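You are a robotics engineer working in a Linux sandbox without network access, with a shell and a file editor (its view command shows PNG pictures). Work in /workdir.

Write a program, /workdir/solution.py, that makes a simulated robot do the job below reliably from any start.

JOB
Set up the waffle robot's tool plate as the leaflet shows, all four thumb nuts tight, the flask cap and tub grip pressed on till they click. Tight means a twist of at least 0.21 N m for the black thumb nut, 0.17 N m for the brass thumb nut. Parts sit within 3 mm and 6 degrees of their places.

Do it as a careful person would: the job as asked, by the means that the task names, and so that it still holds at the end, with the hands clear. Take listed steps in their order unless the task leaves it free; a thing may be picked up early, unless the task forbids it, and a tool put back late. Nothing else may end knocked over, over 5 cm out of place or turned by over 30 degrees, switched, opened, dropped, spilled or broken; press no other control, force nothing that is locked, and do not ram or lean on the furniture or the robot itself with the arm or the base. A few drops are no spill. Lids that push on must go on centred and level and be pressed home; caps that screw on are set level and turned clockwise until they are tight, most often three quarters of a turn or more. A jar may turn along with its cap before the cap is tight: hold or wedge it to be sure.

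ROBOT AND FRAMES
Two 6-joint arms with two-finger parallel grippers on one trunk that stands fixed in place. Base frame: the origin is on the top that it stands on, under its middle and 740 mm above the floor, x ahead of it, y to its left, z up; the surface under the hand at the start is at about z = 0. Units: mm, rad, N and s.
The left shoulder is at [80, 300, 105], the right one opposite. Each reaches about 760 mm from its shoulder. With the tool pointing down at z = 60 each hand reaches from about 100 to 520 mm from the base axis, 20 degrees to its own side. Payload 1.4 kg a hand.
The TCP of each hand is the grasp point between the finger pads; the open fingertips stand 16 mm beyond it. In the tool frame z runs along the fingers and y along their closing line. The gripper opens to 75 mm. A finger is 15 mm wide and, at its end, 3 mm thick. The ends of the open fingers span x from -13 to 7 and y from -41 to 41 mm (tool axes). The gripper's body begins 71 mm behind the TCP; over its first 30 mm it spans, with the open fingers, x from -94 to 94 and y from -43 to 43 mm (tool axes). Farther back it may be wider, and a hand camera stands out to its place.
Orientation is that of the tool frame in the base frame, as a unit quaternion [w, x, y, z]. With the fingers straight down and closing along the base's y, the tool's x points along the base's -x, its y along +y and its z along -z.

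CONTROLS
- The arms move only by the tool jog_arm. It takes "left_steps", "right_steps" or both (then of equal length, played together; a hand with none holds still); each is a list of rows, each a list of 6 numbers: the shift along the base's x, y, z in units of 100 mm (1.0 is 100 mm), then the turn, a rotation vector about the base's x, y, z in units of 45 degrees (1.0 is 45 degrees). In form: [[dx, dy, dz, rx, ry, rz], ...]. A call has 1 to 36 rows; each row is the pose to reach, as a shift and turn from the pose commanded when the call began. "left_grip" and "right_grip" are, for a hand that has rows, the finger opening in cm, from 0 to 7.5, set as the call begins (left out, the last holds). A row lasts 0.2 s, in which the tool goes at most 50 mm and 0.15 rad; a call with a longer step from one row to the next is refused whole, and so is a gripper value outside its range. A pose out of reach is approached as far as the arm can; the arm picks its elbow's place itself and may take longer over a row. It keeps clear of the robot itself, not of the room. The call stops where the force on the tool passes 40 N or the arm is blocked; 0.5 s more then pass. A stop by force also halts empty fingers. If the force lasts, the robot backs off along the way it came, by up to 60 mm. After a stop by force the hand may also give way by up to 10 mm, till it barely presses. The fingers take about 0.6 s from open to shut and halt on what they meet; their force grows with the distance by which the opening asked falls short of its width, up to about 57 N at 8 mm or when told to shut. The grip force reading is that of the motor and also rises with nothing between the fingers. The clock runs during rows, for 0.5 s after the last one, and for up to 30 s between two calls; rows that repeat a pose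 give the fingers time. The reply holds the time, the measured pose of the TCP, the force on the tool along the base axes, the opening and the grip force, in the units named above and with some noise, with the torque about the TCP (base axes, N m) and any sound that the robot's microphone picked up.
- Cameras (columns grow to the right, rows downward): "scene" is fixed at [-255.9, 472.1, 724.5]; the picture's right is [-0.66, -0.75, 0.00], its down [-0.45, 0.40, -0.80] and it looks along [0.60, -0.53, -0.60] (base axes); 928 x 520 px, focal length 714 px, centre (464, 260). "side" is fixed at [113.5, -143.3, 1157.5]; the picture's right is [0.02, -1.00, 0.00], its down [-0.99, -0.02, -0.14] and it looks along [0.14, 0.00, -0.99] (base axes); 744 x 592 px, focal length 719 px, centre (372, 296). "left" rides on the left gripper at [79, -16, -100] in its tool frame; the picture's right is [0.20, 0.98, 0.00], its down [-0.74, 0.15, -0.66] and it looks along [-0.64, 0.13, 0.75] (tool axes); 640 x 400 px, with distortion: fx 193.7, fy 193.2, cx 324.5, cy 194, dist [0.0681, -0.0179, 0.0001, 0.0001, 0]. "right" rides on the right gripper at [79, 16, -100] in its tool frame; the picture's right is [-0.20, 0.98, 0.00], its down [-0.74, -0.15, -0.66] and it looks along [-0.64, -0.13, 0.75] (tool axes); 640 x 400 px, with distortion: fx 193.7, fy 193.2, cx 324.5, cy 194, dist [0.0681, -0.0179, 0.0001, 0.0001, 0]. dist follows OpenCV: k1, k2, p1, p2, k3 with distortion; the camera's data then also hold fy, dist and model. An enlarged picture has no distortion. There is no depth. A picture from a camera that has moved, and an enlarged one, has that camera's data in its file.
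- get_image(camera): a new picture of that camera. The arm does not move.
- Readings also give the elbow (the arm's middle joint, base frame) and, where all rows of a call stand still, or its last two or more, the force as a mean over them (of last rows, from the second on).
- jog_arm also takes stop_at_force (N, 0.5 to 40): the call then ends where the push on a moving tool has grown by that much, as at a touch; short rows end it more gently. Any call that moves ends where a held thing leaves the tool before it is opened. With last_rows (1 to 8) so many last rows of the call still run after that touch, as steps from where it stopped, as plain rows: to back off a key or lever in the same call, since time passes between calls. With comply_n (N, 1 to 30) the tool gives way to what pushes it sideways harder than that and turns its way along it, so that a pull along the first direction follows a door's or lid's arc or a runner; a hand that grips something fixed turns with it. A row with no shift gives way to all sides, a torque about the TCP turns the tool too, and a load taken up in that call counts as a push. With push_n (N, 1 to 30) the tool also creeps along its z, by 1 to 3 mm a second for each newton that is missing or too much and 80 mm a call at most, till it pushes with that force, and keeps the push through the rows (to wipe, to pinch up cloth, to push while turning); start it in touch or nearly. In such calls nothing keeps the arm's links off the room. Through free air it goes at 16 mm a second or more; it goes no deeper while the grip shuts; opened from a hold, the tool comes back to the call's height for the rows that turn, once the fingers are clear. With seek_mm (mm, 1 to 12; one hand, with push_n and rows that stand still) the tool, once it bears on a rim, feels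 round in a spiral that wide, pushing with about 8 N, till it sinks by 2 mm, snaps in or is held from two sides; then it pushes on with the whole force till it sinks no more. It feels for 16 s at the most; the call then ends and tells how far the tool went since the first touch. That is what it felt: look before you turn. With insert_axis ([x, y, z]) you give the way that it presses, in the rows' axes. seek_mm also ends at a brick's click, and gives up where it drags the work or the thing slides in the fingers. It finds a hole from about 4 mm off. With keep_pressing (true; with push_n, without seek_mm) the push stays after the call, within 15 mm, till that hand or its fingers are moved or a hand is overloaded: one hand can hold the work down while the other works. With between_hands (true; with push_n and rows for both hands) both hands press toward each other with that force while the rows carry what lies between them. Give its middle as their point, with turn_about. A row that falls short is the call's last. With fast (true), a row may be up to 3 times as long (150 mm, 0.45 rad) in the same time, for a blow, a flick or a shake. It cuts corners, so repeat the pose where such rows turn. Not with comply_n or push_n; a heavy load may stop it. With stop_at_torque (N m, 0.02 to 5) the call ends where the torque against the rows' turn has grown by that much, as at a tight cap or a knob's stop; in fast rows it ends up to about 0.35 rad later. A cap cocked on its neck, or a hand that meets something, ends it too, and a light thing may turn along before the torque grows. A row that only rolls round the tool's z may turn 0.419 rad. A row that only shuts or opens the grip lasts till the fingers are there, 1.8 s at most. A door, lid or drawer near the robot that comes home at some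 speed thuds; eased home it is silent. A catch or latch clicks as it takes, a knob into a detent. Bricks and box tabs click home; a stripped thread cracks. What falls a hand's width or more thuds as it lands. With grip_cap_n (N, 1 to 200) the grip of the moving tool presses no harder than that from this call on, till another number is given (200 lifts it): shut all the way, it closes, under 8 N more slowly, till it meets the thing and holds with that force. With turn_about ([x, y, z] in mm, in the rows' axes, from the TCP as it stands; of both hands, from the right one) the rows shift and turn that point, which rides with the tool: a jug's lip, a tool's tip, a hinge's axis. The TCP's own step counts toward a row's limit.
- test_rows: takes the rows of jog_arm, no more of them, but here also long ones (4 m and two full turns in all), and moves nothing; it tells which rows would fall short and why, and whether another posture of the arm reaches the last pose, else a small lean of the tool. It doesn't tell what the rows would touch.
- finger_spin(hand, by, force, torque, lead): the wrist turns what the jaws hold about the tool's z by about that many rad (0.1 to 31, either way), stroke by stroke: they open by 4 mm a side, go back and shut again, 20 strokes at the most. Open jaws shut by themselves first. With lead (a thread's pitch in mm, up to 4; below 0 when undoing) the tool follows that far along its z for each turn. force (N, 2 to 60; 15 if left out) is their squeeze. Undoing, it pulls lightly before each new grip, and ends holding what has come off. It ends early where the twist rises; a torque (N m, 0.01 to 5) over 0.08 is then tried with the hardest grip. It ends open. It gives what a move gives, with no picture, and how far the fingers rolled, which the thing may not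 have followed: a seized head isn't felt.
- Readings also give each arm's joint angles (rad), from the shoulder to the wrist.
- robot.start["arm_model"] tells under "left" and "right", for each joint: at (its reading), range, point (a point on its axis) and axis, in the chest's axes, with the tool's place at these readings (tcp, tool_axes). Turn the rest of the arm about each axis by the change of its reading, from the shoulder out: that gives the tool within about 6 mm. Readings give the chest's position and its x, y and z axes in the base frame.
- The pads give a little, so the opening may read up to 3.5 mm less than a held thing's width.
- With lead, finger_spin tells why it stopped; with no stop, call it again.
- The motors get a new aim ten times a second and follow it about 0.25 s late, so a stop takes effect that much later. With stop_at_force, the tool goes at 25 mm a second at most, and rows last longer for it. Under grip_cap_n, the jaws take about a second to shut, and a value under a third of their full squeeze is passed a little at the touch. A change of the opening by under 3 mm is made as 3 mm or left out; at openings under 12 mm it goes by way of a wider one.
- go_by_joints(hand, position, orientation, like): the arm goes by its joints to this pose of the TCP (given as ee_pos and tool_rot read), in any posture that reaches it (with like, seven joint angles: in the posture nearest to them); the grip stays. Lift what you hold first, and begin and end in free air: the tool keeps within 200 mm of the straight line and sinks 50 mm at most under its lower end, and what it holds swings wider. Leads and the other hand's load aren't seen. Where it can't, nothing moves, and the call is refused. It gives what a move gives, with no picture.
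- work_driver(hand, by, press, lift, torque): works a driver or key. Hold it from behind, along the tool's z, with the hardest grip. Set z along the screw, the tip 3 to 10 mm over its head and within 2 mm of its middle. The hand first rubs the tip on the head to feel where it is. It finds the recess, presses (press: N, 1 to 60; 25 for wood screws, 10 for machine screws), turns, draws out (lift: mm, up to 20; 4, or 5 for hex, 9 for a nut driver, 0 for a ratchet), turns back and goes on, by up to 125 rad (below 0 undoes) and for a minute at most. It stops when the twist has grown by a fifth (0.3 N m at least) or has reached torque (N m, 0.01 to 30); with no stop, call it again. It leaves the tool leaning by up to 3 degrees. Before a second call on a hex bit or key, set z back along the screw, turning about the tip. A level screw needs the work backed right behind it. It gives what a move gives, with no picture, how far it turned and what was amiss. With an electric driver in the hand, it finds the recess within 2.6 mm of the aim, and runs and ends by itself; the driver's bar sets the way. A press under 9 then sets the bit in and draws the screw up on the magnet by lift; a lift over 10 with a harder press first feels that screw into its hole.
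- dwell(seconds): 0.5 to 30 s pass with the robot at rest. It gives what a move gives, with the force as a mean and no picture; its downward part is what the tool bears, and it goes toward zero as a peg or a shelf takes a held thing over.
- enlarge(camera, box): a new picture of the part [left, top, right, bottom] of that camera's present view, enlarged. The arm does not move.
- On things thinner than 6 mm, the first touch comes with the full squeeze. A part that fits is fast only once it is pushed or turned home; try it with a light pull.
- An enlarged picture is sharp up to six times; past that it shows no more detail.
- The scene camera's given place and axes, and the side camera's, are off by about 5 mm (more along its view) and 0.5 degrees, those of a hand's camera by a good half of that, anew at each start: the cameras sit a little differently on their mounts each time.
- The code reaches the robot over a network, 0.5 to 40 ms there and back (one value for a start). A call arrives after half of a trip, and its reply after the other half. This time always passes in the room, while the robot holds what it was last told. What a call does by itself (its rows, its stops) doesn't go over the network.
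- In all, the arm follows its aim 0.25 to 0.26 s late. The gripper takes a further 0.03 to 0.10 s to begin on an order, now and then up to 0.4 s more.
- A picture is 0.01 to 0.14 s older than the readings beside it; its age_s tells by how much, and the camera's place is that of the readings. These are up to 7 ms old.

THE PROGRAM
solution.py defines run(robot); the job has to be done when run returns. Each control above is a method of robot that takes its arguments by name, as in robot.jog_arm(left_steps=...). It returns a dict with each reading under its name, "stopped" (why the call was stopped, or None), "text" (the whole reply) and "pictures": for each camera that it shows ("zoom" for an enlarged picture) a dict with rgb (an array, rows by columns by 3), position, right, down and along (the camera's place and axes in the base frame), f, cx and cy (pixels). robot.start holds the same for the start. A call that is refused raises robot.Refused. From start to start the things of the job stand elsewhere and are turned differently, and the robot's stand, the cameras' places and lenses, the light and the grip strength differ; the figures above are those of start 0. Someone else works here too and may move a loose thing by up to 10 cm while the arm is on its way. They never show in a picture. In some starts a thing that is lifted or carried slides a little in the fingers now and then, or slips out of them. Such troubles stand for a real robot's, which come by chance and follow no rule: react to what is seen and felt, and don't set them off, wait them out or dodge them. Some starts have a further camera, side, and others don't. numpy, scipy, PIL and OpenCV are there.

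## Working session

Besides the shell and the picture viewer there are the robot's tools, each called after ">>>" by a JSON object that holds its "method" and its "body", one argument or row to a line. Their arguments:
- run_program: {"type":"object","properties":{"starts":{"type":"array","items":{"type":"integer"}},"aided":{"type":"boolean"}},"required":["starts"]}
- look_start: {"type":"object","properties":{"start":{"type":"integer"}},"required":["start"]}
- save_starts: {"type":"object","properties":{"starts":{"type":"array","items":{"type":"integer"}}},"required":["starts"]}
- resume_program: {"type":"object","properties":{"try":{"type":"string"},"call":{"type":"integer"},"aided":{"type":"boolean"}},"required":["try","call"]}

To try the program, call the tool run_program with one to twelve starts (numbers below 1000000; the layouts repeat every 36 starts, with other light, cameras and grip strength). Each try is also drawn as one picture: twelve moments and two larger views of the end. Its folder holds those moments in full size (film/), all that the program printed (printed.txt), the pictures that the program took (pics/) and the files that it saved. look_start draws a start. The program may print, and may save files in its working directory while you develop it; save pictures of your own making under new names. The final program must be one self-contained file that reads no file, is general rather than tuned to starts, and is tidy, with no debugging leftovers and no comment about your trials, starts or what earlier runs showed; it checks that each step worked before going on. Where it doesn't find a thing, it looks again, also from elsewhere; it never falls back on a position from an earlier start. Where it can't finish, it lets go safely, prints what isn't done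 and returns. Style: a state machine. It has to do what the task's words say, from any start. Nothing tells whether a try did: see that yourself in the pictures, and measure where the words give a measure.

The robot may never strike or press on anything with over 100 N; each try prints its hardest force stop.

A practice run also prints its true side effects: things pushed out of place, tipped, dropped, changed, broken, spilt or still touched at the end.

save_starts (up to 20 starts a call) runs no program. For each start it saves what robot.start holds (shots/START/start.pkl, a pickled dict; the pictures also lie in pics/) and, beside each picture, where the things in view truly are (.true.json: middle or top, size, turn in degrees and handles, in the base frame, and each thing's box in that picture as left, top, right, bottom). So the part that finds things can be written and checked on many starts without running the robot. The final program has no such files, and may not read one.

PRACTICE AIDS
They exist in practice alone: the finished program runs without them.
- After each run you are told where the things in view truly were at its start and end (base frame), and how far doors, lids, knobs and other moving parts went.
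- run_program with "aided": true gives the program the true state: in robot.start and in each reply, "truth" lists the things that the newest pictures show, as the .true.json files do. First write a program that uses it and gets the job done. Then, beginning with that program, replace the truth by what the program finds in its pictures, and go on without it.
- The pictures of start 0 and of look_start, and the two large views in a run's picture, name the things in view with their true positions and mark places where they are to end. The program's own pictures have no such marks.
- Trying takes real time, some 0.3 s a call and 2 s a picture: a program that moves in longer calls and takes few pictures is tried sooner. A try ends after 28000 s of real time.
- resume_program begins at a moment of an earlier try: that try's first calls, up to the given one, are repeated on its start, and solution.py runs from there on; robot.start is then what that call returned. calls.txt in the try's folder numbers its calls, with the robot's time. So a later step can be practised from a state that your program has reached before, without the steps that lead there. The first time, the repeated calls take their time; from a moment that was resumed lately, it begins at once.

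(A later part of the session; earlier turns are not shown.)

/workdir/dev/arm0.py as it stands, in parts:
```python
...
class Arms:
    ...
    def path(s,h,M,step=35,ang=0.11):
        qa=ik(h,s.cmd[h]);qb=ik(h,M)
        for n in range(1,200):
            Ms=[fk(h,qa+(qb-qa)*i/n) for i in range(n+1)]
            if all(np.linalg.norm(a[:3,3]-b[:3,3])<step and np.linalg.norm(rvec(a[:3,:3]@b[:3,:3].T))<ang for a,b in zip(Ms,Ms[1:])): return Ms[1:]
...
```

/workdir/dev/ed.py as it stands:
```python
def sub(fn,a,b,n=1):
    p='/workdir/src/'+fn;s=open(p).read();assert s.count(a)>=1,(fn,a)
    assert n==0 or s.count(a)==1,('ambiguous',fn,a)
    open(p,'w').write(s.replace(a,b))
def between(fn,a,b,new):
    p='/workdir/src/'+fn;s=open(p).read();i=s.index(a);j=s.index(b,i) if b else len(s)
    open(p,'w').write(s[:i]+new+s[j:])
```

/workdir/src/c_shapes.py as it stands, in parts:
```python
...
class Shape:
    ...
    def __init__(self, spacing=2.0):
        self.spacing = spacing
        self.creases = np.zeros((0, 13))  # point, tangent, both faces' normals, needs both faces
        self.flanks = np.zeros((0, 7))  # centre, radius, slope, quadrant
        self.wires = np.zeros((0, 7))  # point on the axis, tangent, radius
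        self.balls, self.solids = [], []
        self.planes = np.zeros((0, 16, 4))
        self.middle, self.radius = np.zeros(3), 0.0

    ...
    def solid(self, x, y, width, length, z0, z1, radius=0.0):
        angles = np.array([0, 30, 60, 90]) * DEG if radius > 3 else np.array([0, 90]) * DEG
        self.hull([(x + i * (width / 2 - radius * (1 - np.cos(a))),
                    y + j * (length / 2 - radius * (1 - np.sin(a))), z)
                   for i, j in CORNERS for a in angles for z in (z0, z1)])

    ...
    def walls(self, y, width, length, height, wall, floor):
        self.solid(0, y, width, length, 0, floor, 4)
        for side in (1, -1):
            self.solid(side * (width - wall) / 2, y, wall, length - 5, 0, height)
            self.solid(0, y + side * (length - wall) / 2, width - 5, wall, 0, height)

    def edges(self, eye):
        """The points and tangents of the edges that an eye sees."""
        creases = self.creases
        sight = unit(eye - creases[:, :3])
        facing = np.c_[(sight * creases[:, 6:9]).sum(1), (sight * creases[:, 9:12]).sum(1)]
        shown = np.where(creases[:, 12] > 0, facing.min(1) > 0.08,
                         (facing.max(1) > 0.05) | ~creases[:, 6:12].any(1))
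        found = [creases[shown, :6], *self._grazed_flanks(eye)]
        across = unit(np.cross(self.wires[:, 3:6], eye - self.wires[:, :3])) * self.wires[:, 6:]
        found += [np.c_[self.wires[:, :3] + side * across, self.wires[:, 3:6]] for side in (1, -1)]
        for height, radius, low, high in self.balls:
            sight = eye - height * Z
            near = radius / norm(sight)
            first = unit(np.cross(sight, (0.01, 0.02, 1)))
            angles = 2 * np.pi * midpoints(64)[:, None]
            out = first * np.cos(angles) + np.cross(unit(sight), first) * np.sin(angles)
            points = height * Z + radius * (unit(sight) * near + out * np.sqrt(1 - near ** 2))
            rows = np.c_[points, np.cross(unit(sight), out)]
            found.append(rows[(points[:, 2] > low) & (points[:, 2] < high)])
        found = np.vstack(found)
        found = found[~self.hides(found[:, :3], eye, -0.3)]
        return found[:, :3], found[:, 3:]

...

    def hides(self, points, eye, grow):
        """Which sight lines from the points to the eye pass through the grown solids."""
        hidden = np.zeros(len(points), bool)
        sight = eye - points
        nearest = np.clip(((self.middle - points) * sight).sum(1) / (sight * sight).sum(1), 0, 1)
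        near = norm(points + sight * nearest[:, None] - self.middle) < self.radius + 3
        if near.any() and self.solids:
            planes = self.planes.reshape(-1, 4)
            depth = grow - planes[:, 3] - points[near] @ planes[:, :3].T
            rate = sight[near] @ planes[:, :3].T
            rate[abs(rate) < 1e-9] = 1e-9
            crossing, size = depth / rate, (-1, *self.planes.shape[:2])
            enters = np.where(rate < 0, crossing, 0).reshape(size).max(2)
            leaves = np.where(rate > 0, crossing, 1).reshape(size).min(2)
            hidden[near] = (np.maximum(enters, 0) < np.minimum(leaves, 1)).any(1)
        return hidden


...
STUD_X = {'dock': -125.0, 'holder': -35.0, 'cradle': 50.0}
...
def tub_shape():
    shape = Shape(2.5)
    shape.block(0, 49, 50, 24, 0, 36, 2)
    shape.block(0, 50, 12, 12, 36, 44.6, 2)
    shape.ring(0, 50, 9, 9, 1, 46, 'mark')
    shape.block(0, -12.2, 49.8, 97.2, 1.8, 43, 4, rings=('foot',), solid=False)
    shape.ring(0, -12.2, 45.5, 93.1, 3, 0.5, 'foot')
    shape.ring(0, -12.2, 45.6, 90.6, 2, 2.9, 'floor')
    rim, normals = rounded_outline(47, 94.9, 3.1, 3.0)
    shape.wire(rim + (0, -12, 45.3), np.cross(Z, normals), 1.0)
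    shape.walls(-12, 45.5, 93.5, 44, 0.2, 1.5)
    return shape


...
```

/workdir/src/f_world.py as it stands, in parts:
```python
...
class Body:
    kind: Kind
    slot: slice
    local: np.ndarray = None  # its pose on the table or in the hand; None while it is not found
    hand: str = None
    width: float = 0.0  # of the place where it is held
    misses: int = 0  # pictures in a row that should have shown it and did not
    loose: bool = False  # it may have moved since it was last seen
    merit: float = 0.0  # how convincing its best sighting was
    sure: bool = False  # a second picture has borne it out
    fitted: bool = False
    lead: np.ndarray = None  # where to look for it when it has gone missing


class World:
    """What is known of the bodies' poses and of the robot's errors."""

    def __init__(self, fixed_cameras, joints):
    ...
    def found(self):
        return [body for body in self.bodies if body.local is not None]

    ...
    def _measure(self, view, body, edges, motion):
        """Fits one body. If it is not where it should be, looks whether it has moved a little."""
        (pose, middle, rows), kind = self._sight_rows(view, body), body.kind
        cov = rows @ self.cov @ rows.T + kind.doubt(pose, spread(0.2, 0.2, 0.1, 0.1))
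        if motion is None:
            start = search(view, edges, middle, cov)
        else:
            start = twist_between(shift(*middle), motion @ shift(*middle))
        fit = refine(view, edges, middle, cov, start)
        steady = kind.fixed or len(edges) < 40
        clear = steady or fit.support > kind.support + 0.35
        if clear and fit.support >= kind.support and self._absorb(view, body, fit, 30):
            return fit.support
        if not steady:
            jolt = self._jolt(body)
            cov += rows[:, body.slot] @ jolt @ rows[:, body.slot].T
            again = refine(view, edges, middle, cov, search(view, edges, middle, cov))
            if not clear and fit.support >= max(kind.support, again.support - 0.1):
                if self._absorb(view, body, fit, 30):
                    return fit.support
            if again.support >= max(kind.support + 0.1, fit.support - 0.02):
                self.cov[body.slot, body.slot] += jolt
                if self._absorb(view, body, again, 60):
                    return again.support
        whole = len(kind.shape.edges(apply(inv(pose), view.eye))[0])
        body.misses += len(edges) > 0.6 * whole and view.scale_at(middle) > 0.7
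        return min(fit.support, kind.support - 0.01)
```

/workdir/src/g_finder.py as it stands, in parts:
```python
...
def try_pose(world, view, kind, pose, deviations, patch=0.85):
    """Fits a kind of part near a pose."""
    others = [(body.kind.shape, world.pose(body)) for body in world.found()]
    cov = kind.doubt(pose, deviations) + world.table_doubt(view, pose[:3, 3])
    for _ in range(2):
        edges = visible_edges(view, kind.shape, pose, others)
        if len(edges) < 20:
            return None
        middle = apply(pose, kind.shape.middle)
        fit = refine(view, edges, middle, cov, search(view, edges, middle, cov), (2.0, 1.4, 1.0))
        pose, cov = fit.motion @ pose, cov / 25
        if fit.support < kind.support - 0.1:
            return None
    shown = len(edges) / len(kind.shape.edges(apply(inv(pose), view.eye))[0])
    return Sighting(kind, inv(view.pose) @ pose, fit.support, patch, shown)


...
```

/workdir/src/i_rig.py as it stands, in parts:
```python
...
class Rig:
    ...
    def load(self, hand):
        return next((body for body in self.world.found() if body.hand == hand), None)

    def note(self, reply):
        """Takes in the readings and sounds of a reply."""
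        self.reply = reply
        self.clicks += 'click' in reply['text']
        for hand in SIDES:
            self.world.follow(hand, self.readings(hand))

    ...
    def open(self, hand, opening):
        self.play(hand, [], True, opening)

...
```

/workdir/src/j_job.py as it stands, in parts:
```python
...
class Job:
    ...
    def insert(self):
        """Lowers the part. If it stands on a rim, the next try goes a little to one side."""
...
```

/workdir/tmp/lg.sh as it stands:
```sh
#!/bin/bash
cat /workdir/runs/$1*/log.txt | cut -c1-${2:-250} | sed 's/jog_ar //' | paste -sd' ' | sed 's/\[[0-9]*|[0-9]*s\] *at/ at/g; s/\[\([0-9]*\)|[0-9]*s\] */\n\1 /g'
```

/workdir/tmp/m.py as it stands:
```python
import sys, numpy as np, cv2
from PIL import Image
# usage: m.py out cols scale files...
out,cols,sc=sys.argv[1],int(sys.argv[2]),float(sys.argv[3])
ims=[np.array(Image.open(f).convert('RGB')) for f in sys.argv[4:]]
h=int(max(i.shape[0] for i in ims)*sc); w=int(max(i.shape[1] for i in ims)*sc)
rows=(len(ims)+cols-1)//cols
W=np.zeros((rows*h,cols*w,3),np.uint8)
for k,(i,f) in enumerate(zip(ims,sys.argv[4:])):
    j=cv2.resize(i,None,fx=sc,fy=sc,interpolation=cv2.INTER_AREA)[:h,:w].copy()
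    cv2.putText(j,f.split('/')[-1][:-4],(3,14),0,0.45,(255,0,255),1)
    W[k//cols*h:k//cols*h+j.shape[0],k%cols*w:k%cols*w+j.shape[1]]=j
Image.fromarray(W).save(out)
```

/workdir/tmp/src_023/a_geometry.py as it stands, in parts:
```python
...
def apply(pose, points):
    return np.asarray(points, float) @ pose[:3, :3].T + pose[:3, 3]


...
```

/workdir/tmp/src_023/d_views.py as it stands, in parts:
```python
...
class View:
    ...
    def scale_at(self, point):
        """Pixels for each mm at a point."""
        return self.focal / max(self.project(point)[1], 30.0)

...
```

View /workdir/tmp/o.png

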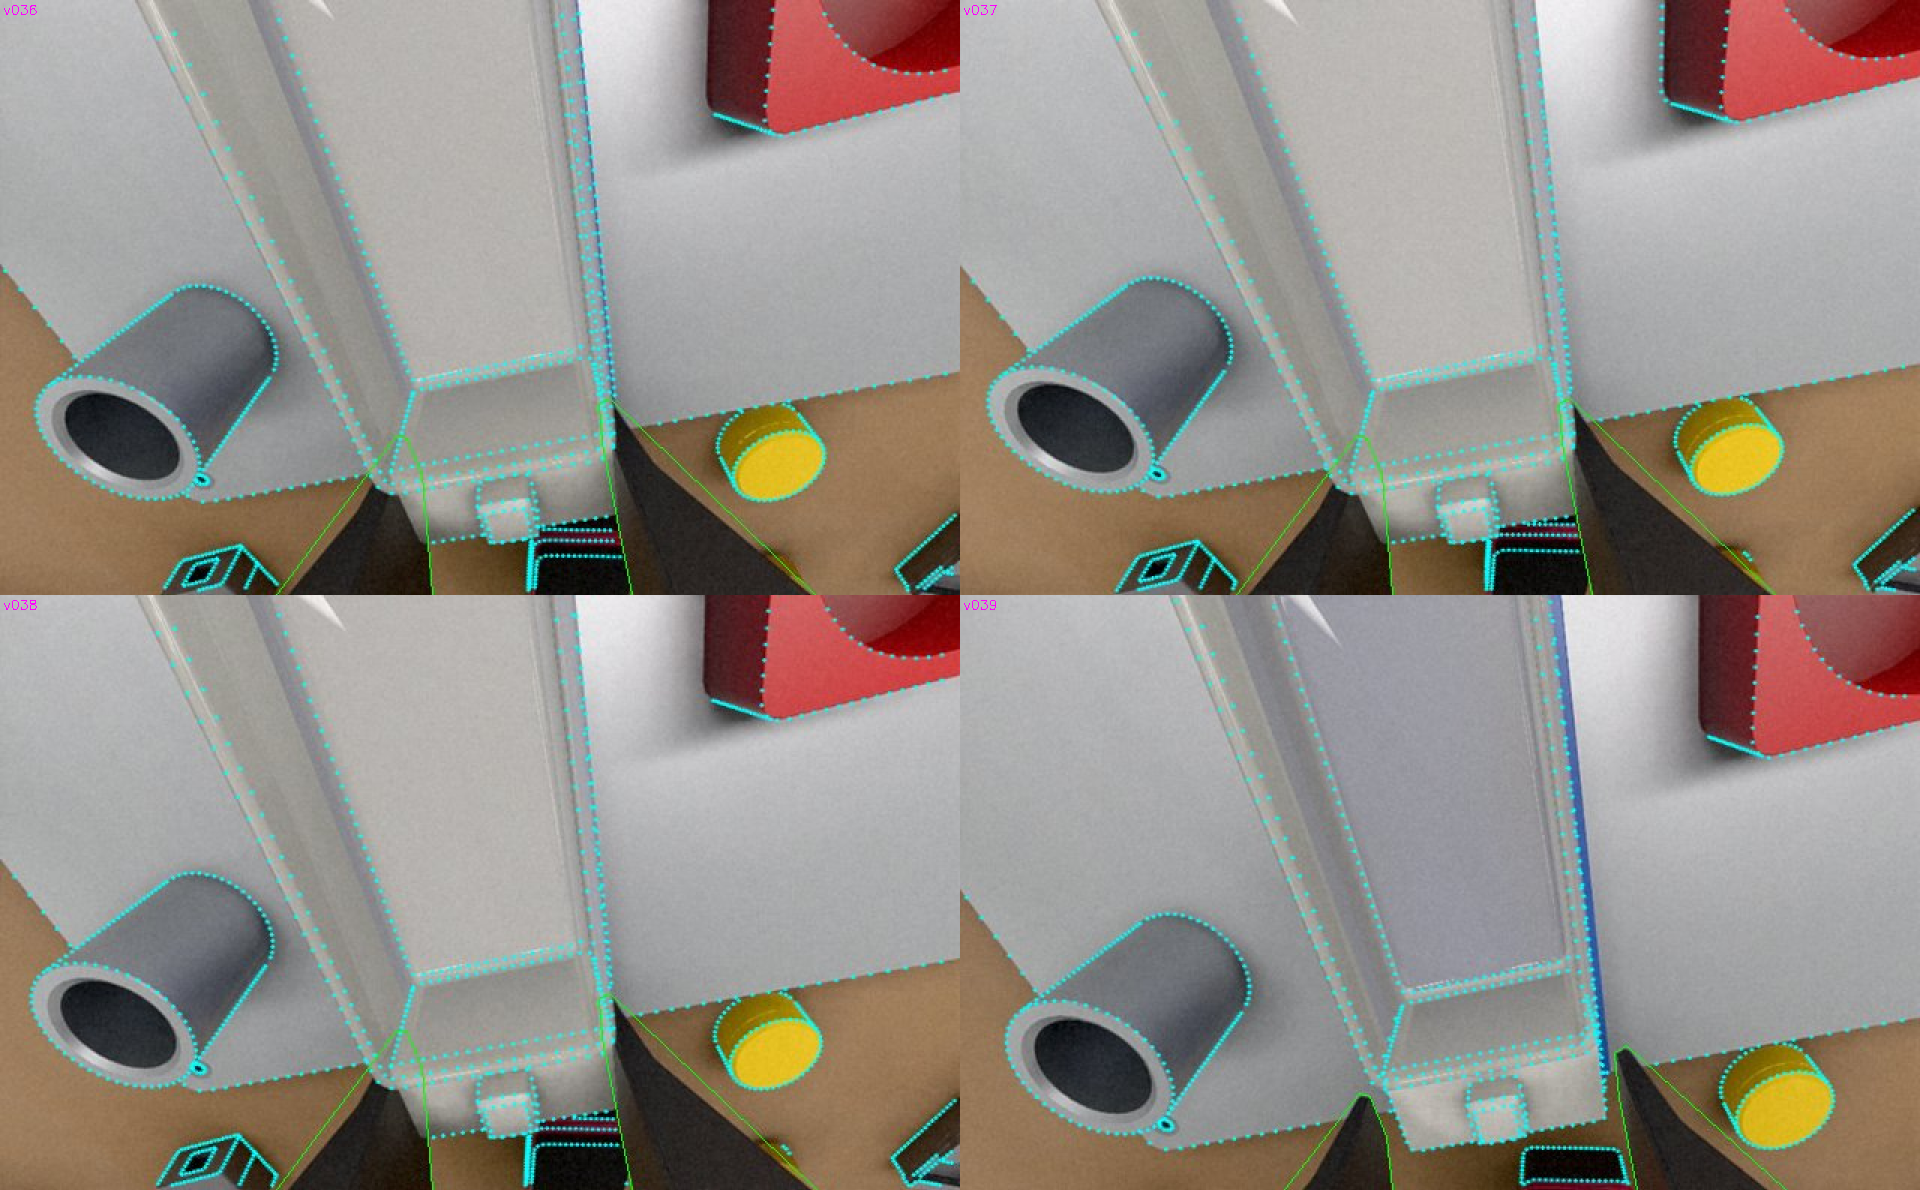

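```bash
cd /workdir; cat > tmp/e.py <<'E'
import sys;sys.path.insert(0,'dev')
from ed import *
sub('c_shapes.py',"    shape.walls(-12, 45.5, 93.5, 44, 0.2, 1.5)\n","    shape.solid(0, -12, 45.5, 93.5, 0, 1.5, 4)\n    shape.opaque = len(shape.solids)\n    shape.walls(-12, 50, 98, 46, 2, 2)\n")
sub('c_shapes.py',"        self.balls, self.solids = [], []\n","        self.balls, self.solids = [], []\n        self.opaque = None  # only so many of the solids hide its own edges\n")
sub('c_shapes.py',"self.hides(found[:, :3], eye, -0.3)]","self.hides(found[:, :3], eye, -0.3, self.opaque)]")
sub('c_shapes.py',"def hides(self, points, eye, grow):","def hides(self, points, eye, grow, count=None):")
sub('c_shapes.py',"planes = self.planes.reshape(-1, 4)","planes = self.planes[:count].reshape(-1, 4)")
sub('c_shapes.py',"(-1, *self.planes.shape[:2])","(-1, *self.planes[:count].shape[:2])")
sub('f_world.py',"        steady = kind.fixed or len(edges) < 40\n","        shown = len(edges) / len(kind.shape.edges(apply(inv(pose), view.eye))[0])\n        steady = kind.fixed or body.bolted or len(edges) < 40 or shown < 0.3\n")
sub('f_world.py',"""        whole = len(kind.shape.edges(apply(inv(pose), view.eye))[0])
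        body.misses += len(edges) > 0.6 * whole and view.scale_at(middle) > 0.7
""","""        body.misses += shown > 0.6 and view.scale_at(middle) > 0.7
""")
sub('f_world.py',"""    lead: np.ndarray = None  # where to look for it when it has gone missing
""","""    lead: np.ndarray = None  # where to look for it when it has gone missing

    @property
    def bolted(self):
        return self.fitted and self.kind.name in STUD_X
""")
sub('i_rig.py',"self.clicks += 'click' in reply['text']","self.clicks += any(sound in reply['text'].partition('heard:')[2] for sound in ('click', 'snap'))")
E
python3 tmp/e.py; grep -h -B1 -A1 "heard" runs/025_start6/printed.txt | head; grep -n "heard" runs/025_start6/calls.txt | head -3; head -3 runs/025_start6/calls.txt; python3 -c "
import pickle;d=pickle.load(open('/workdir/shots/0/start.pkl','rb'));print([k for k in d])"
```

```text
1 4.5 s jog_arm
2 8.2 s jog_arm
3 8.2 s get_image
['stopped', 'text', 't', 'left_ee_pos', 'left_tool_rot', 'left_force', 'left_moment', 'left_finger_gap', 'left_gripper_force', 'left_joint angles', 'left_elbow', 'right_ee_pos', 'right_tool_rot', 'right_force', 'right_moment', 'right_finger_gap', 'right_gripper_force', 'right_joint angles', 'right_elbow', 'chest position', 'chest axes', 'pictures', 'arm_model']
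```

>>> {"method": "run_program", "body": {
  "starts": [1,2,4,7,8,9]
}}

```text
start 1: the program ran to its end; ended at 280 s after 235 calls; force stops 0; side effects: none; picture: runs/026_start1/film.png
truly, at the start (base frame, mm): fork dock middle [332.0, 377.0, 6.0], turned -80.0 degrees; flask holder middle [268.0, 626.0, 18.0], turned -165.0 degrees; tub cradle middle [170.0, -101.0, 8.0], turned 100.0 degrees; fork body middle [117.0, 131.0, 23.0], turned 12.0 degrees; fork skewer middle [414.0, 515.0, 6.0], turned 143.0 degrees; fork skewer middle [183.0, 412.0, 6.0], turned -171.0 degrees; fork clamp middle [469.0, 330.0, 8.0], turned 134.0 degrees; small flask middle [388.0, -140.0, 46.0], turned 65.0 degrees; small batter tub middle [327.0, -298.0, 23.0], turned 3.0 degrees; corded pull block middle [199.0, -233.0, 16.0], turned 53.0 degrees; oil brush middle [318.0, -53.0, 36.0], turned -138.0 degrees; black thumb nut middle [435.0, 219.0, 8.0], turned 15.0 degrees; black thumb nut middle [404.0, -64.0, 8.0], turned -154.0 degrees; black thumb nut middle [564.0, -76.0, 8.0], turned 136.0 degrees; brass thumb nut middle [318.0, -128.0, 8.0], turned 63.0 degrees; flask cap middle [461.0, 114.0, 9.0], turned 127.0 degrees
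truly, at the end (base frame, mm): fork dock middle [332.0, 377.0, 6.0], turned -80.0 degrees; flask holder middle [278.0, 185.0, 30.0], turned -90.0 degrees; tub cradle middle [372.0, 101.0, 24.0], turned 90.0 degrees; fork body middle [117.0, 131.0, 23.0], turned 12.0 degrees; fork skewer middle [414.0, 515.0, 6.0], turned 143.0 degrees; fork skewer middle [183.0, 412.0, 6.0], turned -171.0 degrees; fork clamp middle [469.0, 330.0, 8.0], turned 134.0 degrees; small flask middle [306.0, 186.0, 62.0], turned 156.0 degrees; small batter tub middle [344.0, 100.0, 41.0], turned -90.0 degrees; corded pull block middle [199.0, -233.0, 16.0], turned 53.0 degrees; oil brush middle [318.0, -53.0, 36.0], turned -138.0 degrees; black thumb nut middle [435.0, 219.0, 8.0], turned 15.0 degrees; black thumb nut middle [404.0, -64.0, 8.0], turned -154.0 degrees; black thumb nut middle [564.0, -76.0, 8.0], turned 136.0 degrees; brass thumb nut middle [318.0, -128.0, 8.0], turned 63.0 degrees; flask cap middle [462.0, 114.0, 9.0], turned 127.0 degrees
Not done: tub grip, flask cap, oil brush, pull block
real 407 cpu 71 MB 430

start 2: the program ran to its end; ended at 418 s after 333 calls; force stops 0; side effects: none; picture: runs/026_start2/film.png
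truly, at the start (base frame, mm): fork dock middle [291.0, 56.0, 6.0], turned -122.0 degrees; flask holder middle [454.0, 17.0, 18.0], turned 13.0 degrees; tub cradle middle [244.0, -528.0, 8.0], turned -114.0 degrees; fork body middle [216.0, 231.0, 23.0], turned -61.0 degrees; fork skewer middle [593.0, -1.0, 6.0], turned -46.0 degrees; fork skewer middle [86.0, 117.0, 6.0], turned 35.0 degrees; fork clamp middle [473.0, 186.0, 8.0], turned -82.0 degrees; small flask middle [169.0, -667.0, 46.0], turned -151.0 degrees; small batter tub middle [530.0, -637.0, 23.0], turned 66.0 degrees; corded pull block middle [365.0, -678.0, 16.0], turned -131.0 degrees; oil brush middle [428.0, -545.0, 36.0], turned 81.0 degrees; black thumb nut middle [354.0, 148.0, 8.0], turned 5.0 degrees; black thumb nut middle [508.0, -253.0, 8.0], turned 2.0 degrees; black thumb nut middle [446.0, -270.0, 8.0], turned 52.0 degrees; brass thumb nut middle [189.0, -78.0, 8.0], turned -126.0 degrees; flask cap middle [450.0, -85.0, 9.0], turned -159.0 degrees
truly, at the end (base frame, mm): fork dock middle [291.0, 56.0, 6.0], turned -122.0 degrees; flask holder middle [279.0, -215.0, 30.0], turned -91.0 degrees; tub cradle middle [314.0, -300.0, 20.0], turned -90.0 degrees; fork body middle [216.0, 231.0, 23.0], turned -61.0 degrees; fork skewer middle [593.0, -1.0, 6.0], turned -46.0 degrees; fork skewer middle [86.0, 117.0, 6.0], turned 35.0 degrees; fork clamp middle [473.0, 186.0, 8.0], turned -82.0 degrees; small flask middle [305.0, -215.0, 62.0], turned -31.0 degrees; small batter tub middle [342.0, -300.0, 39.0], turned -90.0 degrees; corded pull block middle [260.0, -380.0, 28.0], turned -89.0 degrees; oil brush middle [361.0, -380.0, 52.0], turned -129.0 degrees; black thumb nut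 middle [354.0, 148.0, 8.0], turned 5.0 degrees; black thumb nut middle [508.0, -253.0, 8.0], turned 2.0 degrees; black thumb nut middle [446.0, -270.0, 8.0], turned 52.0 degrees; brass thumb nut middle [189.0, -78.0, 8.0], turned -126.0 degrees; flask cap middle [305.0, -215.0, 105.0], turned 5.0 degrees
The plate is set up.
real 550 cpu 77 MB 440

start 4: the program ran to its end; ended at 443 s after 372 calls; force stops 0; side effects: none; picture: runs/026_start4/film.png
truly, at the start (base frame, mm): fork dock middle [141.0, -98.0, 6.0], turned -60.0 degrees; flask holder middle [311.0, 176.0, 18.0], turned -105.0 degrees; tub cradle middle [323.0, -575.0, 8.0], turned 154.0 degrees; fork body middle [107.0, 85.0, 23.0], turned -145.0 degrees; fork skewer middle [557.0, 66.0, 6.0], turned -46.0 degrees; fork skewer middle [460.0, 213.0, 6.0], turned -75.0 degrees; fork clamp middle [291.0, 71.0, 8.0], turned -97.0 degrees; small flask middle [387.0, -720.0, 46.0], turned -158.0 degrees; small batter tub middle [174.0, -575.0, 23.0], turned 28.0 degrees; corded pull block middle [614.0, -548.0, 16.0], turned 67.0 degrees; oil brush middle [455.0, -313.0, 36.0], turned 162.0 degrees; black thumb nut middle [451.0, 41.0, 8.0], turned 82.0 degrees; black thumb nut middle [443.0, -402.0, 8.0], turned -68.0 degrees; black thumb nut middle [513.0, -441.0, 8.0], turned -133.0 degrees; brass thumb nut middle [536.0, -200.0, 8.0], turned 86.0 degrees; flask cap middle [454.0, -136.0, 9.0], turned 67.0 degrees
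truly, at the end (base frame, mm): fork dock middle [141.0, -98.0, 6.0], turned -60.0 degrees; flask holder middle [278.0, -215.0, 30.0], turned -90.0 degrees; tub cradle middle [314.0, -300.0, 20.0], turned -90.0 degrees; fork body middle [107.0, 85.0, 23.0], turned -145.0 degrees; fork skewer middle [557.0, 66.0, 6.0], turned -46.0 degrees; fork skewer middle [460.0, 213.0, 6.0], turned -75.0 degrees; fork clamp middle [291.0, 71.0, 8.0], turned -97.0 degrees; small flask middle [306.0, -215.0, 62.0], turned -128.0 degrees; small batter tub middle [341.0, -299.0, 39.0], turned -90.0 degrees; corded pull block middle [614.0, -548.0, 16.0], turned 67.0 degrees; oil brush middle [360.0, -380.0, 52.0], turned 147.0 degrees; black thumb nut middle [451.0, 41.0, 8.0], turned 82.0 degrees; black thumb nut middle [443.0, -402.0, 8.0], turned -68.0 degrees; black thumb nut middle [513.0, -441.0, 8.0], turned -133.0 degrees; brass thumb nut middle [536.0, -200.0, 8.0], turned 86.0 degrees; flask cap middle [306.0, -215.0, 105.0], turned -128.0 degrees
Not done: pull block
real 589 cpu 82 MB 430

start 7: the program ran to its end; ended at 355 s after 297 calls; force stops 0; side effects: none; picture: runs/026_start7/film.png
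truly, at the start (base frame, mm): fork dock middle [186.0, 542.0, 6.0], turned 148.0 degrees; flask holder middle [309.0, 509.0, 18.0], turned -179.0 degrees; tub cradle middle [185.0, 43.0, 8.0], turned -102.0 degrees; fork body middle [80.0, 533.0, 23.0], turned 72.0 degrees; fork skewer middle [420.0, 622.0, 6.0], turned -9.0 degrees; fork skewer middle [288.0, 753.0, 6.0], turned -55.0 degrees; fork clamp middle [510.0, 616.0, 8.0], turned 94.0 degrees; small flask middle [437.0, 251.0, 46.0], turned -51.0 degrees; small batter tub middle [255.0, -138.0, 23.0], turned 154.0 degrees; corded pull block middle [453.0, -175.0, 16.0], turned -8.0 degrees; oil brush middle [496.0, 31.0, 36.0], turned -128.0 degrees; black thumb nut middle [503.0, 399.0, 8.0], turned -24.0 degrees; black thumb nut middle [152.0, 237.0, 8.0], turned -97.0 degrees; black thumb nut middle [461.0, 89.0, 8.0], turned 16.0 degrees; brass thumb nut middle [396.0, 19.0, 8.0], turned -134.0 degrees; flask cap middle [475.0, 157.0, 9.0], turned -34.0 degrees
truly, at the end (base frame, mm): fork dock middle [186.0, 542.0, 6.0], turned 148.0 degrees; flask holder middle [279.0, 285.0, 30.0], turned -90.0 degrees; tub cradle middle [315.0, 200.0, 20.0], turned -90.0 degrees; fork body middle [80.0, 533.0, 23.0], turned 72.0 degrees; fork skewer middle [420.0, 622.0, 6.0], turned -9.0 degrees; fork skewer middle [288.0, 753.0, 6.0], turned -55.0 degrees; fork clamp middle [510.0, 616.0, 8.0], turned 94.0 degrees; small flask middle [306.0, 285.0, 62.0], turned 99.0 degrees; small batter tub middle [342.0, 201.0, 39.0], turned -90.0 degrees; corded pull block middle [260.0, 120.0, 28.0], turned 90.0 degrees; oil brush middle [360.0, 120.0, 52.0], turned -143.0 degrees; black thumb nut middle [503.0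, 399.0, 8.0], turned -24.0 degrees; black thumb nut middle [152.0, 237.0, 8.0], turned -97.0 degrees; black thumb nut middle [461.0, 89.0, 8.0], turned 16.0 degrees; brass thumb nut middle [396.0, 19.0, 8.0], turned -134.0 degrees; flask cap middle [306.0, 285.0, 105.0], turned -79.0 degrees
The plate is set up.
real 504 cpu 64 MB 420

start 8: the program ran to its end; ended at 379 s after 306 calls; force stops 0; side effects: none; picture: runs/026_start8/film.png
truly, at the start (base frame, mm): fork dock middle [251.0, -29.0, 6.0], turned -103.0 degrees; flask holder middle [429.0, -11.0, 18.0], turned -54.0 degrees; tub cradle middle [226.0, -474.0, 8.0], turned -78.0 degrees; fork body middle [470.0, 172.0, 23.0], turned 80.0 degrees; fork skewer middle [66.0, 106.0, 6.0], turned 161.0 degrees; fork skewer middle [371.0, 244.0, 6.0], turned -21.0 degrees; fork clamp middle [143.0, -61.0, 8.0], turned -108.0 degrees; small flask middle [498.0, -629.0, 46.0], turned 162.0 degrees; small batter tub middle [152.0, -625.0, 23.0], turned -93.0 degrees; corded pull block middle [452.0, -245.0, 16.0], turned 97.0 degrees; oil brush middle [319.0, -657.0, 36.0], turned 11.0 degrees; black thumb nut middle [504.0, 82.0, 8.0], turned -80.0 degrees; black thumb nut middle [343.0, 89.0, 8.0], turned -119.0 degrees; black thumb nut middle [497.0, -161.0, 8.0], turned -30.0 degrees; brass thumb nut middle [437.0, -183.0, 8.0], turned 5.0 degrees; flask cap middle [191.0, -174.0, 9.0], turned -159.0 degrees
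truly, at the end (base frame, mm): fork dock middle [251.0, -29.0, 6.0], turned -103.0 degrees; flask holder middle [279.0, -215.0, 30.0], turned -91.0 degrees; tub cradle middle [314.0, -300.0, 20.0], turned -90.0 degrees; fork body middle [470.0, 172.0, 23.0], turned 80.0 degrees; fork skewer middle [66.0, 106.0, 6.0], turned 161.0 degrees; fork skewer middle [371.0, 244.0, 6.0], turned -21.0 degrees; fork clamp middle [143.0, -61.0, 8.0], turned -108.0 degrees; small flask middle [307.0, -215.0, 62.0], turned 177.0 degrees; small batter tub middle [342.0, -300.0, 39.0], turned -90.0 degrees; corded pull block middle [260.0, -380.0, 28.0], turned 90.0 degrees; oil brush middle [360.0, -380.0, 52.0], turned -94.0 degrees; black thumb nut middle [504.0, 82.0, 8.0], turned -80.0 degrees; black thumb nut middle [343.0, 89.0, 8.0], turned -119.0 degrees; black thumb nut middle [497.0, -161.0, 8.0], turned -30.0 degrees; brass thumb nut middle [437.0, -183.0, 8.0], turned 5.0 degrees; flask cap middle [307.0, -215.0, 105.0], turned 171.0 degrees
The plate is set up.
real 530 cpu 67 MB 424

start 9: the program ran to its end; ended at 376 s after 298 calls; force stops 0; side effects: none; picture: runs/026_start9/film.png
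truly, at the start (base frame, mm): fork dock middle [228.0, 81.0, 6.0], turned -77.0 degrees; flask holder middle [403.0, 116.0, 18.0], turned -76.0 degrees; tub cradle middle [290.0, -370.0, 8.0], turned -81.0 degrees; fork body middle [368.0, 201.0, 23.0], turned 2.0 degrees; fork skewer middle [59.0, 180.0, 6.0], turned 106.0 degrees; fork skewer middle [403.0, 336.0, 6.0], turned -36.0 degrees; fork clamp middle [452.0, 213.0, 8.0], turned 178.0 degrees; small flask middle [436.0, -305.0, 46.0], turned -171.0 degrees; small batter tub middle [170.0, -504.0, 23.0], turned -54.0 degrees; corded pull block middle [488.0, -394.0, 16.0], turned 163.0 degrees; oil brush middle [359.0, -525.0, 36.0], turned 19.0 degrees; black thumb nut middle [434.0, -14.0, 8.0], turned -15.0 degrees; black thumb nut middle [159.0, -198.0, 8.0], turned 169.0 degrees; black thumb nut middle [464.0, -223.0, 8.0], turned -155.0 degrees; brass thumb nut middle [449.0, -478.0, 8.0], turned -119.0 degrees; flask cap middle [449.0, -96.0, 9.0], turned 4.0 degrees
truly, at the end (base frame, mm): fork dock middle [228.0, 81.0, 6.0], turned -77.0 degrees; flask holder middle [279.0, -115.0, 30.0], turned -90.0 degrees; tub cradle middle [314.0, -200.0, 20.0], turned -90.0 degrees; fork body middle [368.0, 201.0, 23.0], turned 2.0 degrees; fork skewer middle [59.0, 180.0, 6.0], turned 106.0 degrees; fork skewer middle [403.0, 336.0, 6.0], turned -36.0 degrees; fork clamp middle [452.0, 213.0, 8.0], turned 178.0 degrees; small flask middle [306.0, -114.0, 62.0], turned 9.0 degrees; small batter tub middle [341.0, -200.0, 39.0], turned -90.0 degrees; corded pull block middle [260.0, -280.0, 28.0], turned 90.0 degrees; oil brush middle [360.0, -280.0, 52.0], turned -86.0 degrees; black thumb nut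 middle [434.0, -14.0, 8.0], turned -15.0 degrees; black thumb nut middle [159.0, -198.0, 8.0], turned 169.0 degrees; black thumb nut middle [464.0, -223.0, 8.0], turned -155.0 degrees; brass thumb nut middle [449.0, -478.0, 8.0], turned -119.0 degrees; flask cap middle [306.0, -114.0, 105.0], turned 153.0 degrees
The plate is set up.
real 505 cpu 64 MB 368
```

```bash
cd /workdir; tmp/lg.sh 026_start1 200 | grep -E "[A-Z]{4}|heard|!!|gated|view.*cradle" | sed -E 's/(view [0-9]+ [a-z]+).*(cradle [0-9.]+).*/\1 \2/' | cut -c1-150 | awk '/CHOOSE flask holder/{f=1} !f||/CHOOSE|SEARCH|SURVEY|APPROACH/' | paste -sd'|' | cut -c1-3500; echo; tmp/lg.sh 026_start4 200 | awk '/CHOOSE pull/{f=1} f' | grep -E "[A-Z]{4}|heard|!!|gated" | paste -sd'|' | cut -c1-900; for s in 2 4 7 8 9; do tmp/lg.sh 026_start$s 200 | awk '/CHOOSE tub grip/{f=1} f' | grep -E "APPROACH|INSERT|PRESS|CHECK|heard|!!" | sed -E 's/ r .*(F \[[^]]*\]).*(heard: [a-z]*).*/ \1 \2/; s/\]\[.*/]/' | paste -sd'|'; done
```

```text
0 SURVEY  |27 view 3 left cradle 0.93|46 view 6 right cradle 0.99|52 view 7 right cradle 0.99|58 view 8 right cradle 0.97|58 CHOOSE tub cradle try 0 missing [] |58 APPROACH cradle left w30 tilt 0 skew 0 at [139 -105 -0] -> final |62 view 9 left cradle 0.99|64 view 10 left cradle 0.95|66 view 11 left cradle 0.95|66 GRASP  |71 view 12 left cradle 0.85|71 CARRY  |72 !! Slipped |72 LOSE_LOAD  |74 SEARCH  |80 gated cradle 0.90 155/30 |80 gated cradle 0.96 69/60 |80 gated cradle 0.76 120/30 |80 CHOOSE tub cradle try 1 missing [] |80 APPROACH cradle left w58 tilt 2 skew 0 at [182 -95 1] -> final |84 view 14 left cradle 0.69|86 view 15 left cradle 0.65|88 view 16 left cradle 0.58|88 GRASP  |93 view 17 left cradle 0.65|93 CARRY  |95 view 18 left cradle 0.65|95 ALIGN  |97 view 19 left cradle 0.66|97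 INSERT [-0.8 0.0 22.2][0.0 0.0 0.1] |101 RELEASE [1.8 -0.7 0.1][-0.1 -0.6 -0.1] |104 view 20 left cradle 0.70|104 CHECK [2.1 -0.4 1.4] 1.2 |104 CHOOSE flask holder try 0 missing [] |104 APPROACH holder left w58 tilt 0 skew 0 at [274 601 0] -> final |127 CHOOSE batter tub try 0 missing [] |127 APPROACH tub right w50 tilt 19 skew 0 at [322 -298 0] -> final |159 CHOOSE flask try 0 missing [] |159 APPROACH flask left w21 tilt 29 skew 0 at [385 -140 -0] -> final |185 CHOOSE tub grip try 0 missing [] |185 SEARCH  |190 CHOOSE tub grip try 1 missing [] |190 SEARCH  |194 CHOOSE tub grip try 2 missing [] |194 SEARCH  |198 CHOOSE tub grip try 3 missing [] |198 SEARCH  |202 CHOOSE tub grip try 4 missing [] |202 SEARCH  |206 CHOOSE tub grip try 5 missing [] |206 SEARCH  |210 CHOOSE tub grip try 6 missing [] |210 SEARCH  |214 CHOOSE tub grip try 7 missing [] |214 SEARCH  |218 CHOOSE tub grip try 8 missing [] |218 SEARCH  |222 CHOOSE tub grip try 9 missing [] |222 SEARCH  |226 CHOOSE tub grip try 10 missing [] |226 SEARCH  |230 CHOOSE tub grip try 11 missing [] |230 SEARCH  |234 CHOOSE tub grip try 12 missing [] 

323 CHOOSE pull block try 0 missing [] |323 SEARCH  |327 CHOOSE pull block try 1 missing [] |327 SEARCH  |331 CHOOSE pull block try 2 missing [] |331 SEARCH  |335 CHOOSE pull block try 3 missing [] |335 SEARCH  |339 CHOOSE pull block try 4 missing [] |339 SEARCH  |343 gated pull 0.83 30/30 |343 CHOOSE pull block try 5 missing [] |343 SEARCH  |347 CHOOSE pull block try 6 missing [] |347 SEARCH  |351 CHOOSE pull block try 7 missing [] |351 SEARCH  |355 CHOOSE pull block try 8 missing [] |355 SEARCH  |359 gated pull 0.84 34/30 |359 CHOOSE pull block try 9 missing [] |359 SEARCH  |363 CHOOSE pull block try 10 missing [] |363 SEARCH  |367 CHOOSE pull block try 11 missing [] |367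 SEARCH  |371 CHOOSE pull block try 12 missing [] |371 FINISH  |372 REPORT 
192 APPROACH grip right w27 tilt 0 skew 0 at [446 -360 10] -> [395 29 11] |211 APPROACH grip right w32 tilt 49 skew 0 at [396 29 11] -> [387 -113 12] |231 APPROACH grip right w32 tilt 0 skew 0 at [387 -113 12] -> final |247 INSERT [-0.4 -0.4 11.0]|248 PRESS [0.7 0.5 2.3]|251 F [5 -0 16] heard: snap|255 CHECK [-0.2 0.1 0.0] 0.3 |255 APPROACH cap right w29 tilt 0 skew 0 at [447 -83 0] -> final |273 INSERT [0.5 -0.7 15.1]|275 PRESS [-0.5 0.4 2.8]|277 F [-1 -2 13] heard: snap|281 CHECK [0.0 -0.1 0.4] 0.8 |281 APPROACH brush right w30 tilt 0 skew 0 at [428 -544 -0] -> final |298 INSERT [0.3 -0.6 49.8]|309 CHECK [0.7 -0.1 -0.8] 0.4 |309 APPROACH pull right w51 tilt 20 skew 0 at [366 -677 -0] -> final |326 INSERT [0.2 0.3 16.2]|332 CHECK [0.0 -0.1 -0.2] 0.6 
207 APPROACH grip right w32 tilt 10 skew 0 at [549 -338 11] -> [327 -14 11] |227 APPROACH grip right w32 tilt 49 skew 0 at [327 -14 11] -> [387 -113 12] |246 APPROACH grip right w32 tilt 0 skew 0 at [387 -113 12] -> final |262 INSERT [0.0 0.1 11.3]|263 PRESS [-0.4 -0.0 2.4]|265 F [6 -1 10] heard: snap|269 CHECK [-0.2 -0.4 -0.3] 1.0 |269 APPROACH cap right w29 tilt 0 skew 0 at [453 -141 0] -> final |288 INSERT [0.2 -0.6 15.9]|290 PRESS [0.2 -0.2 3.1]|292 F [3 0 13] heard: snap|296 CHECK [-0.0 -0.0 0.2] 0.6 |296 APPROACH brush right w30 tilt 0 skew 0 at [453 -318 0] -> final |312 INSERT [-0.0 -0.3 50.5]|323 CHECK [0.6 -0.1 -0.6] 0.2 
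155 APPROACH grip left w32 tilt 0 skew 0 at [443 374 11] -> [288 18 11] |174 APPROACH grip left w32 tilt 49 skew 0 at [288 17 11] -> [314 392 12] |194 APPROACH grip left w32 tilt 0 skew 0 at [315 392 12] -> final |211 INSERT [-0.4 0.2 11.6]|212 PRESS [-0.5 -0.7 1.5]|214 l 3 [-0.0 0.1 -3.0]  -> [392.2 199.3 72.0] F [1 -0 12] M [0.11 -0.01 -0.04] gap 31.3 58.1  heard: snap t259  at [-0.2 0.2 3.0] |218 CHECK [-0.1 0.2 0.1] 0.4 |218 APPROACH cap left w29 tilt 0 skew 0 at [474 158 -0] -> final |234 INSERT [-0.5 0.6 14.7]|236 PRESS [0.7 -0.5 3.4]|238 l 3 [-0.0 -0.0 -3.0]  -> [305.7 285.2 114.1] F [3 1 11] M [0.16 -0.03 0.03] gap 27.6 57.5  heard: snap t283  at [0.2 -0.1 2.9] |242 CHECK [0.2 -0.2 0.1] 1.0 |242 APPROACH brush left w30 tilt -10 skew 0 at [495 31 0] -> final |259 INSERT [-0.4 0.7 49.9]|270 CHECK [0.4 0.0 -0.6] 0.5 |270 APPROACH pull right w37 tilt 10 skew 0 at [452 -175 0] -> final |290 INSERT [0.1 0.8 18.2]|296 CHECK [0.1 0.3 -0.8] 0.3 
163 APPROACH grip right w32 tilt 10 skew 0 at [493 -466 11] -> [187 15 11] |184 APPROACH grip left w32 tilt 49 skew 0 at [187 15 11] -> [163 15 0] |205 APPROACH grip right w32 tilt 0 skew 0 at [163 15 -0] -> final |222 INSERT [-0.6 -0.4 12.2]|223 PRESS [-0.3 0.5 1.7]|225 F [1 0 9] heard: snap|229 CHECK [-0.2 -0.2 -0.4] 1.0 |229 APPROACH cap right w29 tilt 0 skew 0 at [186 -172 -0] -> final |245 INSERT [-0.0 -0.4 15.8]|247 PRESS [-0.1 0.1 3.5]|250 F [2 -1 16] heard: snap|254 CHECK [0.2 -0.0 0.3] 0.5 |254 APPROACH brush right w30 tilt 0 skew 0 at [317 -654 -0] -> final |270 INSERT [-0.2 -0.7 48.9]|281 CHECK [-0.3 0.1 -0.5] 0.3 |281 APPROACH pull right w37 tilt 0 skew 0 at [447 -241 -0] -> final |299 INSERT [-0.4 -0.1 15.8]|305 CHECK [-0.4 0.4 -0.5] 1.9 
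160 APPROACH grip right w32 tilt 9 skew 0 at [467 -168 11] -> [161 112 11] |179 APPROACH grip left w32 tilt 49 skew 0 at [161 112 11] -> [375 -24 12] |199 APPROACH grip right w32 tilt 0 skew 0 at [375 -24 12] -> final |216 INSERT [0.4 -0.2 12.8]|217 PRESS [-0.3 0.3 1.6]|219 F [6 1 13] heard: snap|223 CHECK [-0.2 -0.4 -0.2] 0.9 |223 APPROACH cap right w29 tilt 0 skew 0 at [449 -95 0] -> final |242 INSERT [0.8 -0.5 16.3]|244 PRESS [-0.3 0.3 2.6]|245 F [-2 -1 6] heard: snap|249 CHECK [-0.0 -0.1 0.4] 0.7 |249 APPROACH brush right w30 tilt 0 skew 0 at [358 -524 -0] -> final |265 INSERT [-0.8 0.1 49.0]|276 CHECK [0.3 -0.4 -0.4] 0.5 |276 APPROACH pull right w51 tilt 9 skew 0 at [487 -393 0] -> final |291 INSERT [0.3 0.4 17.5]|297 CHECK [-0.0 -0.1 -0.6] 0.4 
```

```bash
cd /workdir; tmp/lg.sh 026_start1 330 | awk '$1>=66 && $1<=84' | cut -c1-330; ls runs/026_start1/pics | awk -F_ '$1>=100 && $1<=125' | grep png | paste -sd' '; python3 tmp/m.py tmp/o.png 3 1 runs/026_start1/v01{2,3,4,5,6}.jpg runs/026_start1/v020.jpg
```

```text
66 view 11 left cradle 0.95 pull 0.95 plate 0.98 
66 GRASP  
67 l 1 [0.4 0.3 -6.1]  -> [234.0 -94.4 23.5] F [0 0 4] M [0.07 0.02 0.07] gap 43.9 0.1   t92  at [0.4 -0.3 -0.4] 
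68 l 1 [-0.1 -0.2 -2.1]  -> [233.8 -93.5 19.6] F [0 -0 -1] M [-0.01 -0.04 0.03] gap 43.9 0.1   t92  at [0.2 0.7 -0.3] 
69 l 1 [0.0 0.0 0.0] {'grip_cap_n': 200.0, 'left_grip': 0.0} -> [233.9 -93.7 19.5] F [-2 2 -0] M [-0.03 -0.08 0.02] gap 29.2 50.8   t93 
70 l 2 [0.2 0.9 8.2]  -> [234.5 -93.0 26.5] F [0 -0 -3] M [-0.03 -0.09 0.01] gap 29.2 51.0   t94  at [0.6 0.6 -1.0] 
71 view 12 left pull 0.97 plate 0.98 cradle 0.85 
71 held err [-199.4 -203.8 -5.1][-0.0 0.3 -170.2] slide [0.3 0.3 -0.9][0.2 0.2 -0.2] 
71 CARRY  
72 l 33 [13.9 190.6 32.3]  -> [257.6 -18.5 67.6] F [1 -2 0] M [0.02 0.02 0.04] gap 0.0 39.7 stopped in row 10 (left hand): the held thing left the tool; the commanded pose is now the stopped in row 10 (left hand): the held thing left the tool; t97  at [9.6 -115.4 5.4] 
72 !! Slipped 
72 LOSE_LOAD  
73 l 1 [0.0 0.0 0.0] {'left_grip': 7.5} -> [257.7 -18.3 67.5] F [-0 -0 -0] M [0.02 0.00 0.00] gap 75.0 0.1   t99 
74 l 4 [0.1 1.0 31.0]  -> [257.8 -18.1 97.5] F [-1 1 -2] M [-0.03 -0.03 0.03] gap 75.0 0.0   t100  at [-0.1 -0.1 -0.0] 
74 SEARCH  
75 l 11 [-83.0 1.9 71.8]  -> [175.3 -16.2 169.9] F [1 -3 2] M [-0.05 0.02 -0.03] gap 75.0 0.0   t103  at [0.2 0.1 0.4] 
80 view 13 left plate 0.90 pull 0.78 nut 0.87 brush 0.93 brass 0.93 nut 0.52 
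80 gated cradle 0.90 155/30 
80 gated cradle 0.96 69/60 
80 gated cradle 0.76 120/30 
80 CHOOSE tub cradle try 1 missing [] 
80 APPROACH cradle left w58 tilt 2 skew 0 at [182 -95 1] -> final 
81 l 19 [-30.0 -62.8 296.3]  -> [144.5 -78.2 468.5] F [1 1 -3] M [-0.05 -0.06 -0.09] gap 75.0 0.1   t110 
82 l 18 [3.4 -49.4 -344.4]  -> [148.9 -128.5 123.9] F [-2 6 -3] M [-0.01 0.00 0.01] gap 75.0 0.1   t114  at [0.4 -0.3 0.2] 
83 l 1 [0.0 0.0 0.0] {'left_grip': 7.2} -> [148.7 -128.6 123.8] F [-0 2 -1] M [-0.02 0.03 -0.04] gap 72.0 0.1   t115 
84 view 14 left body 0.93 pull 0.74 plate 0.82 brush 0.98 flask 0.94 brass 0.87 cradle 0.69 
100_zoom.png 102_zoom.png 107_zoom.png 110_zoom.png 112_zoom.png 120_zoom.png 124_zoom.png
```

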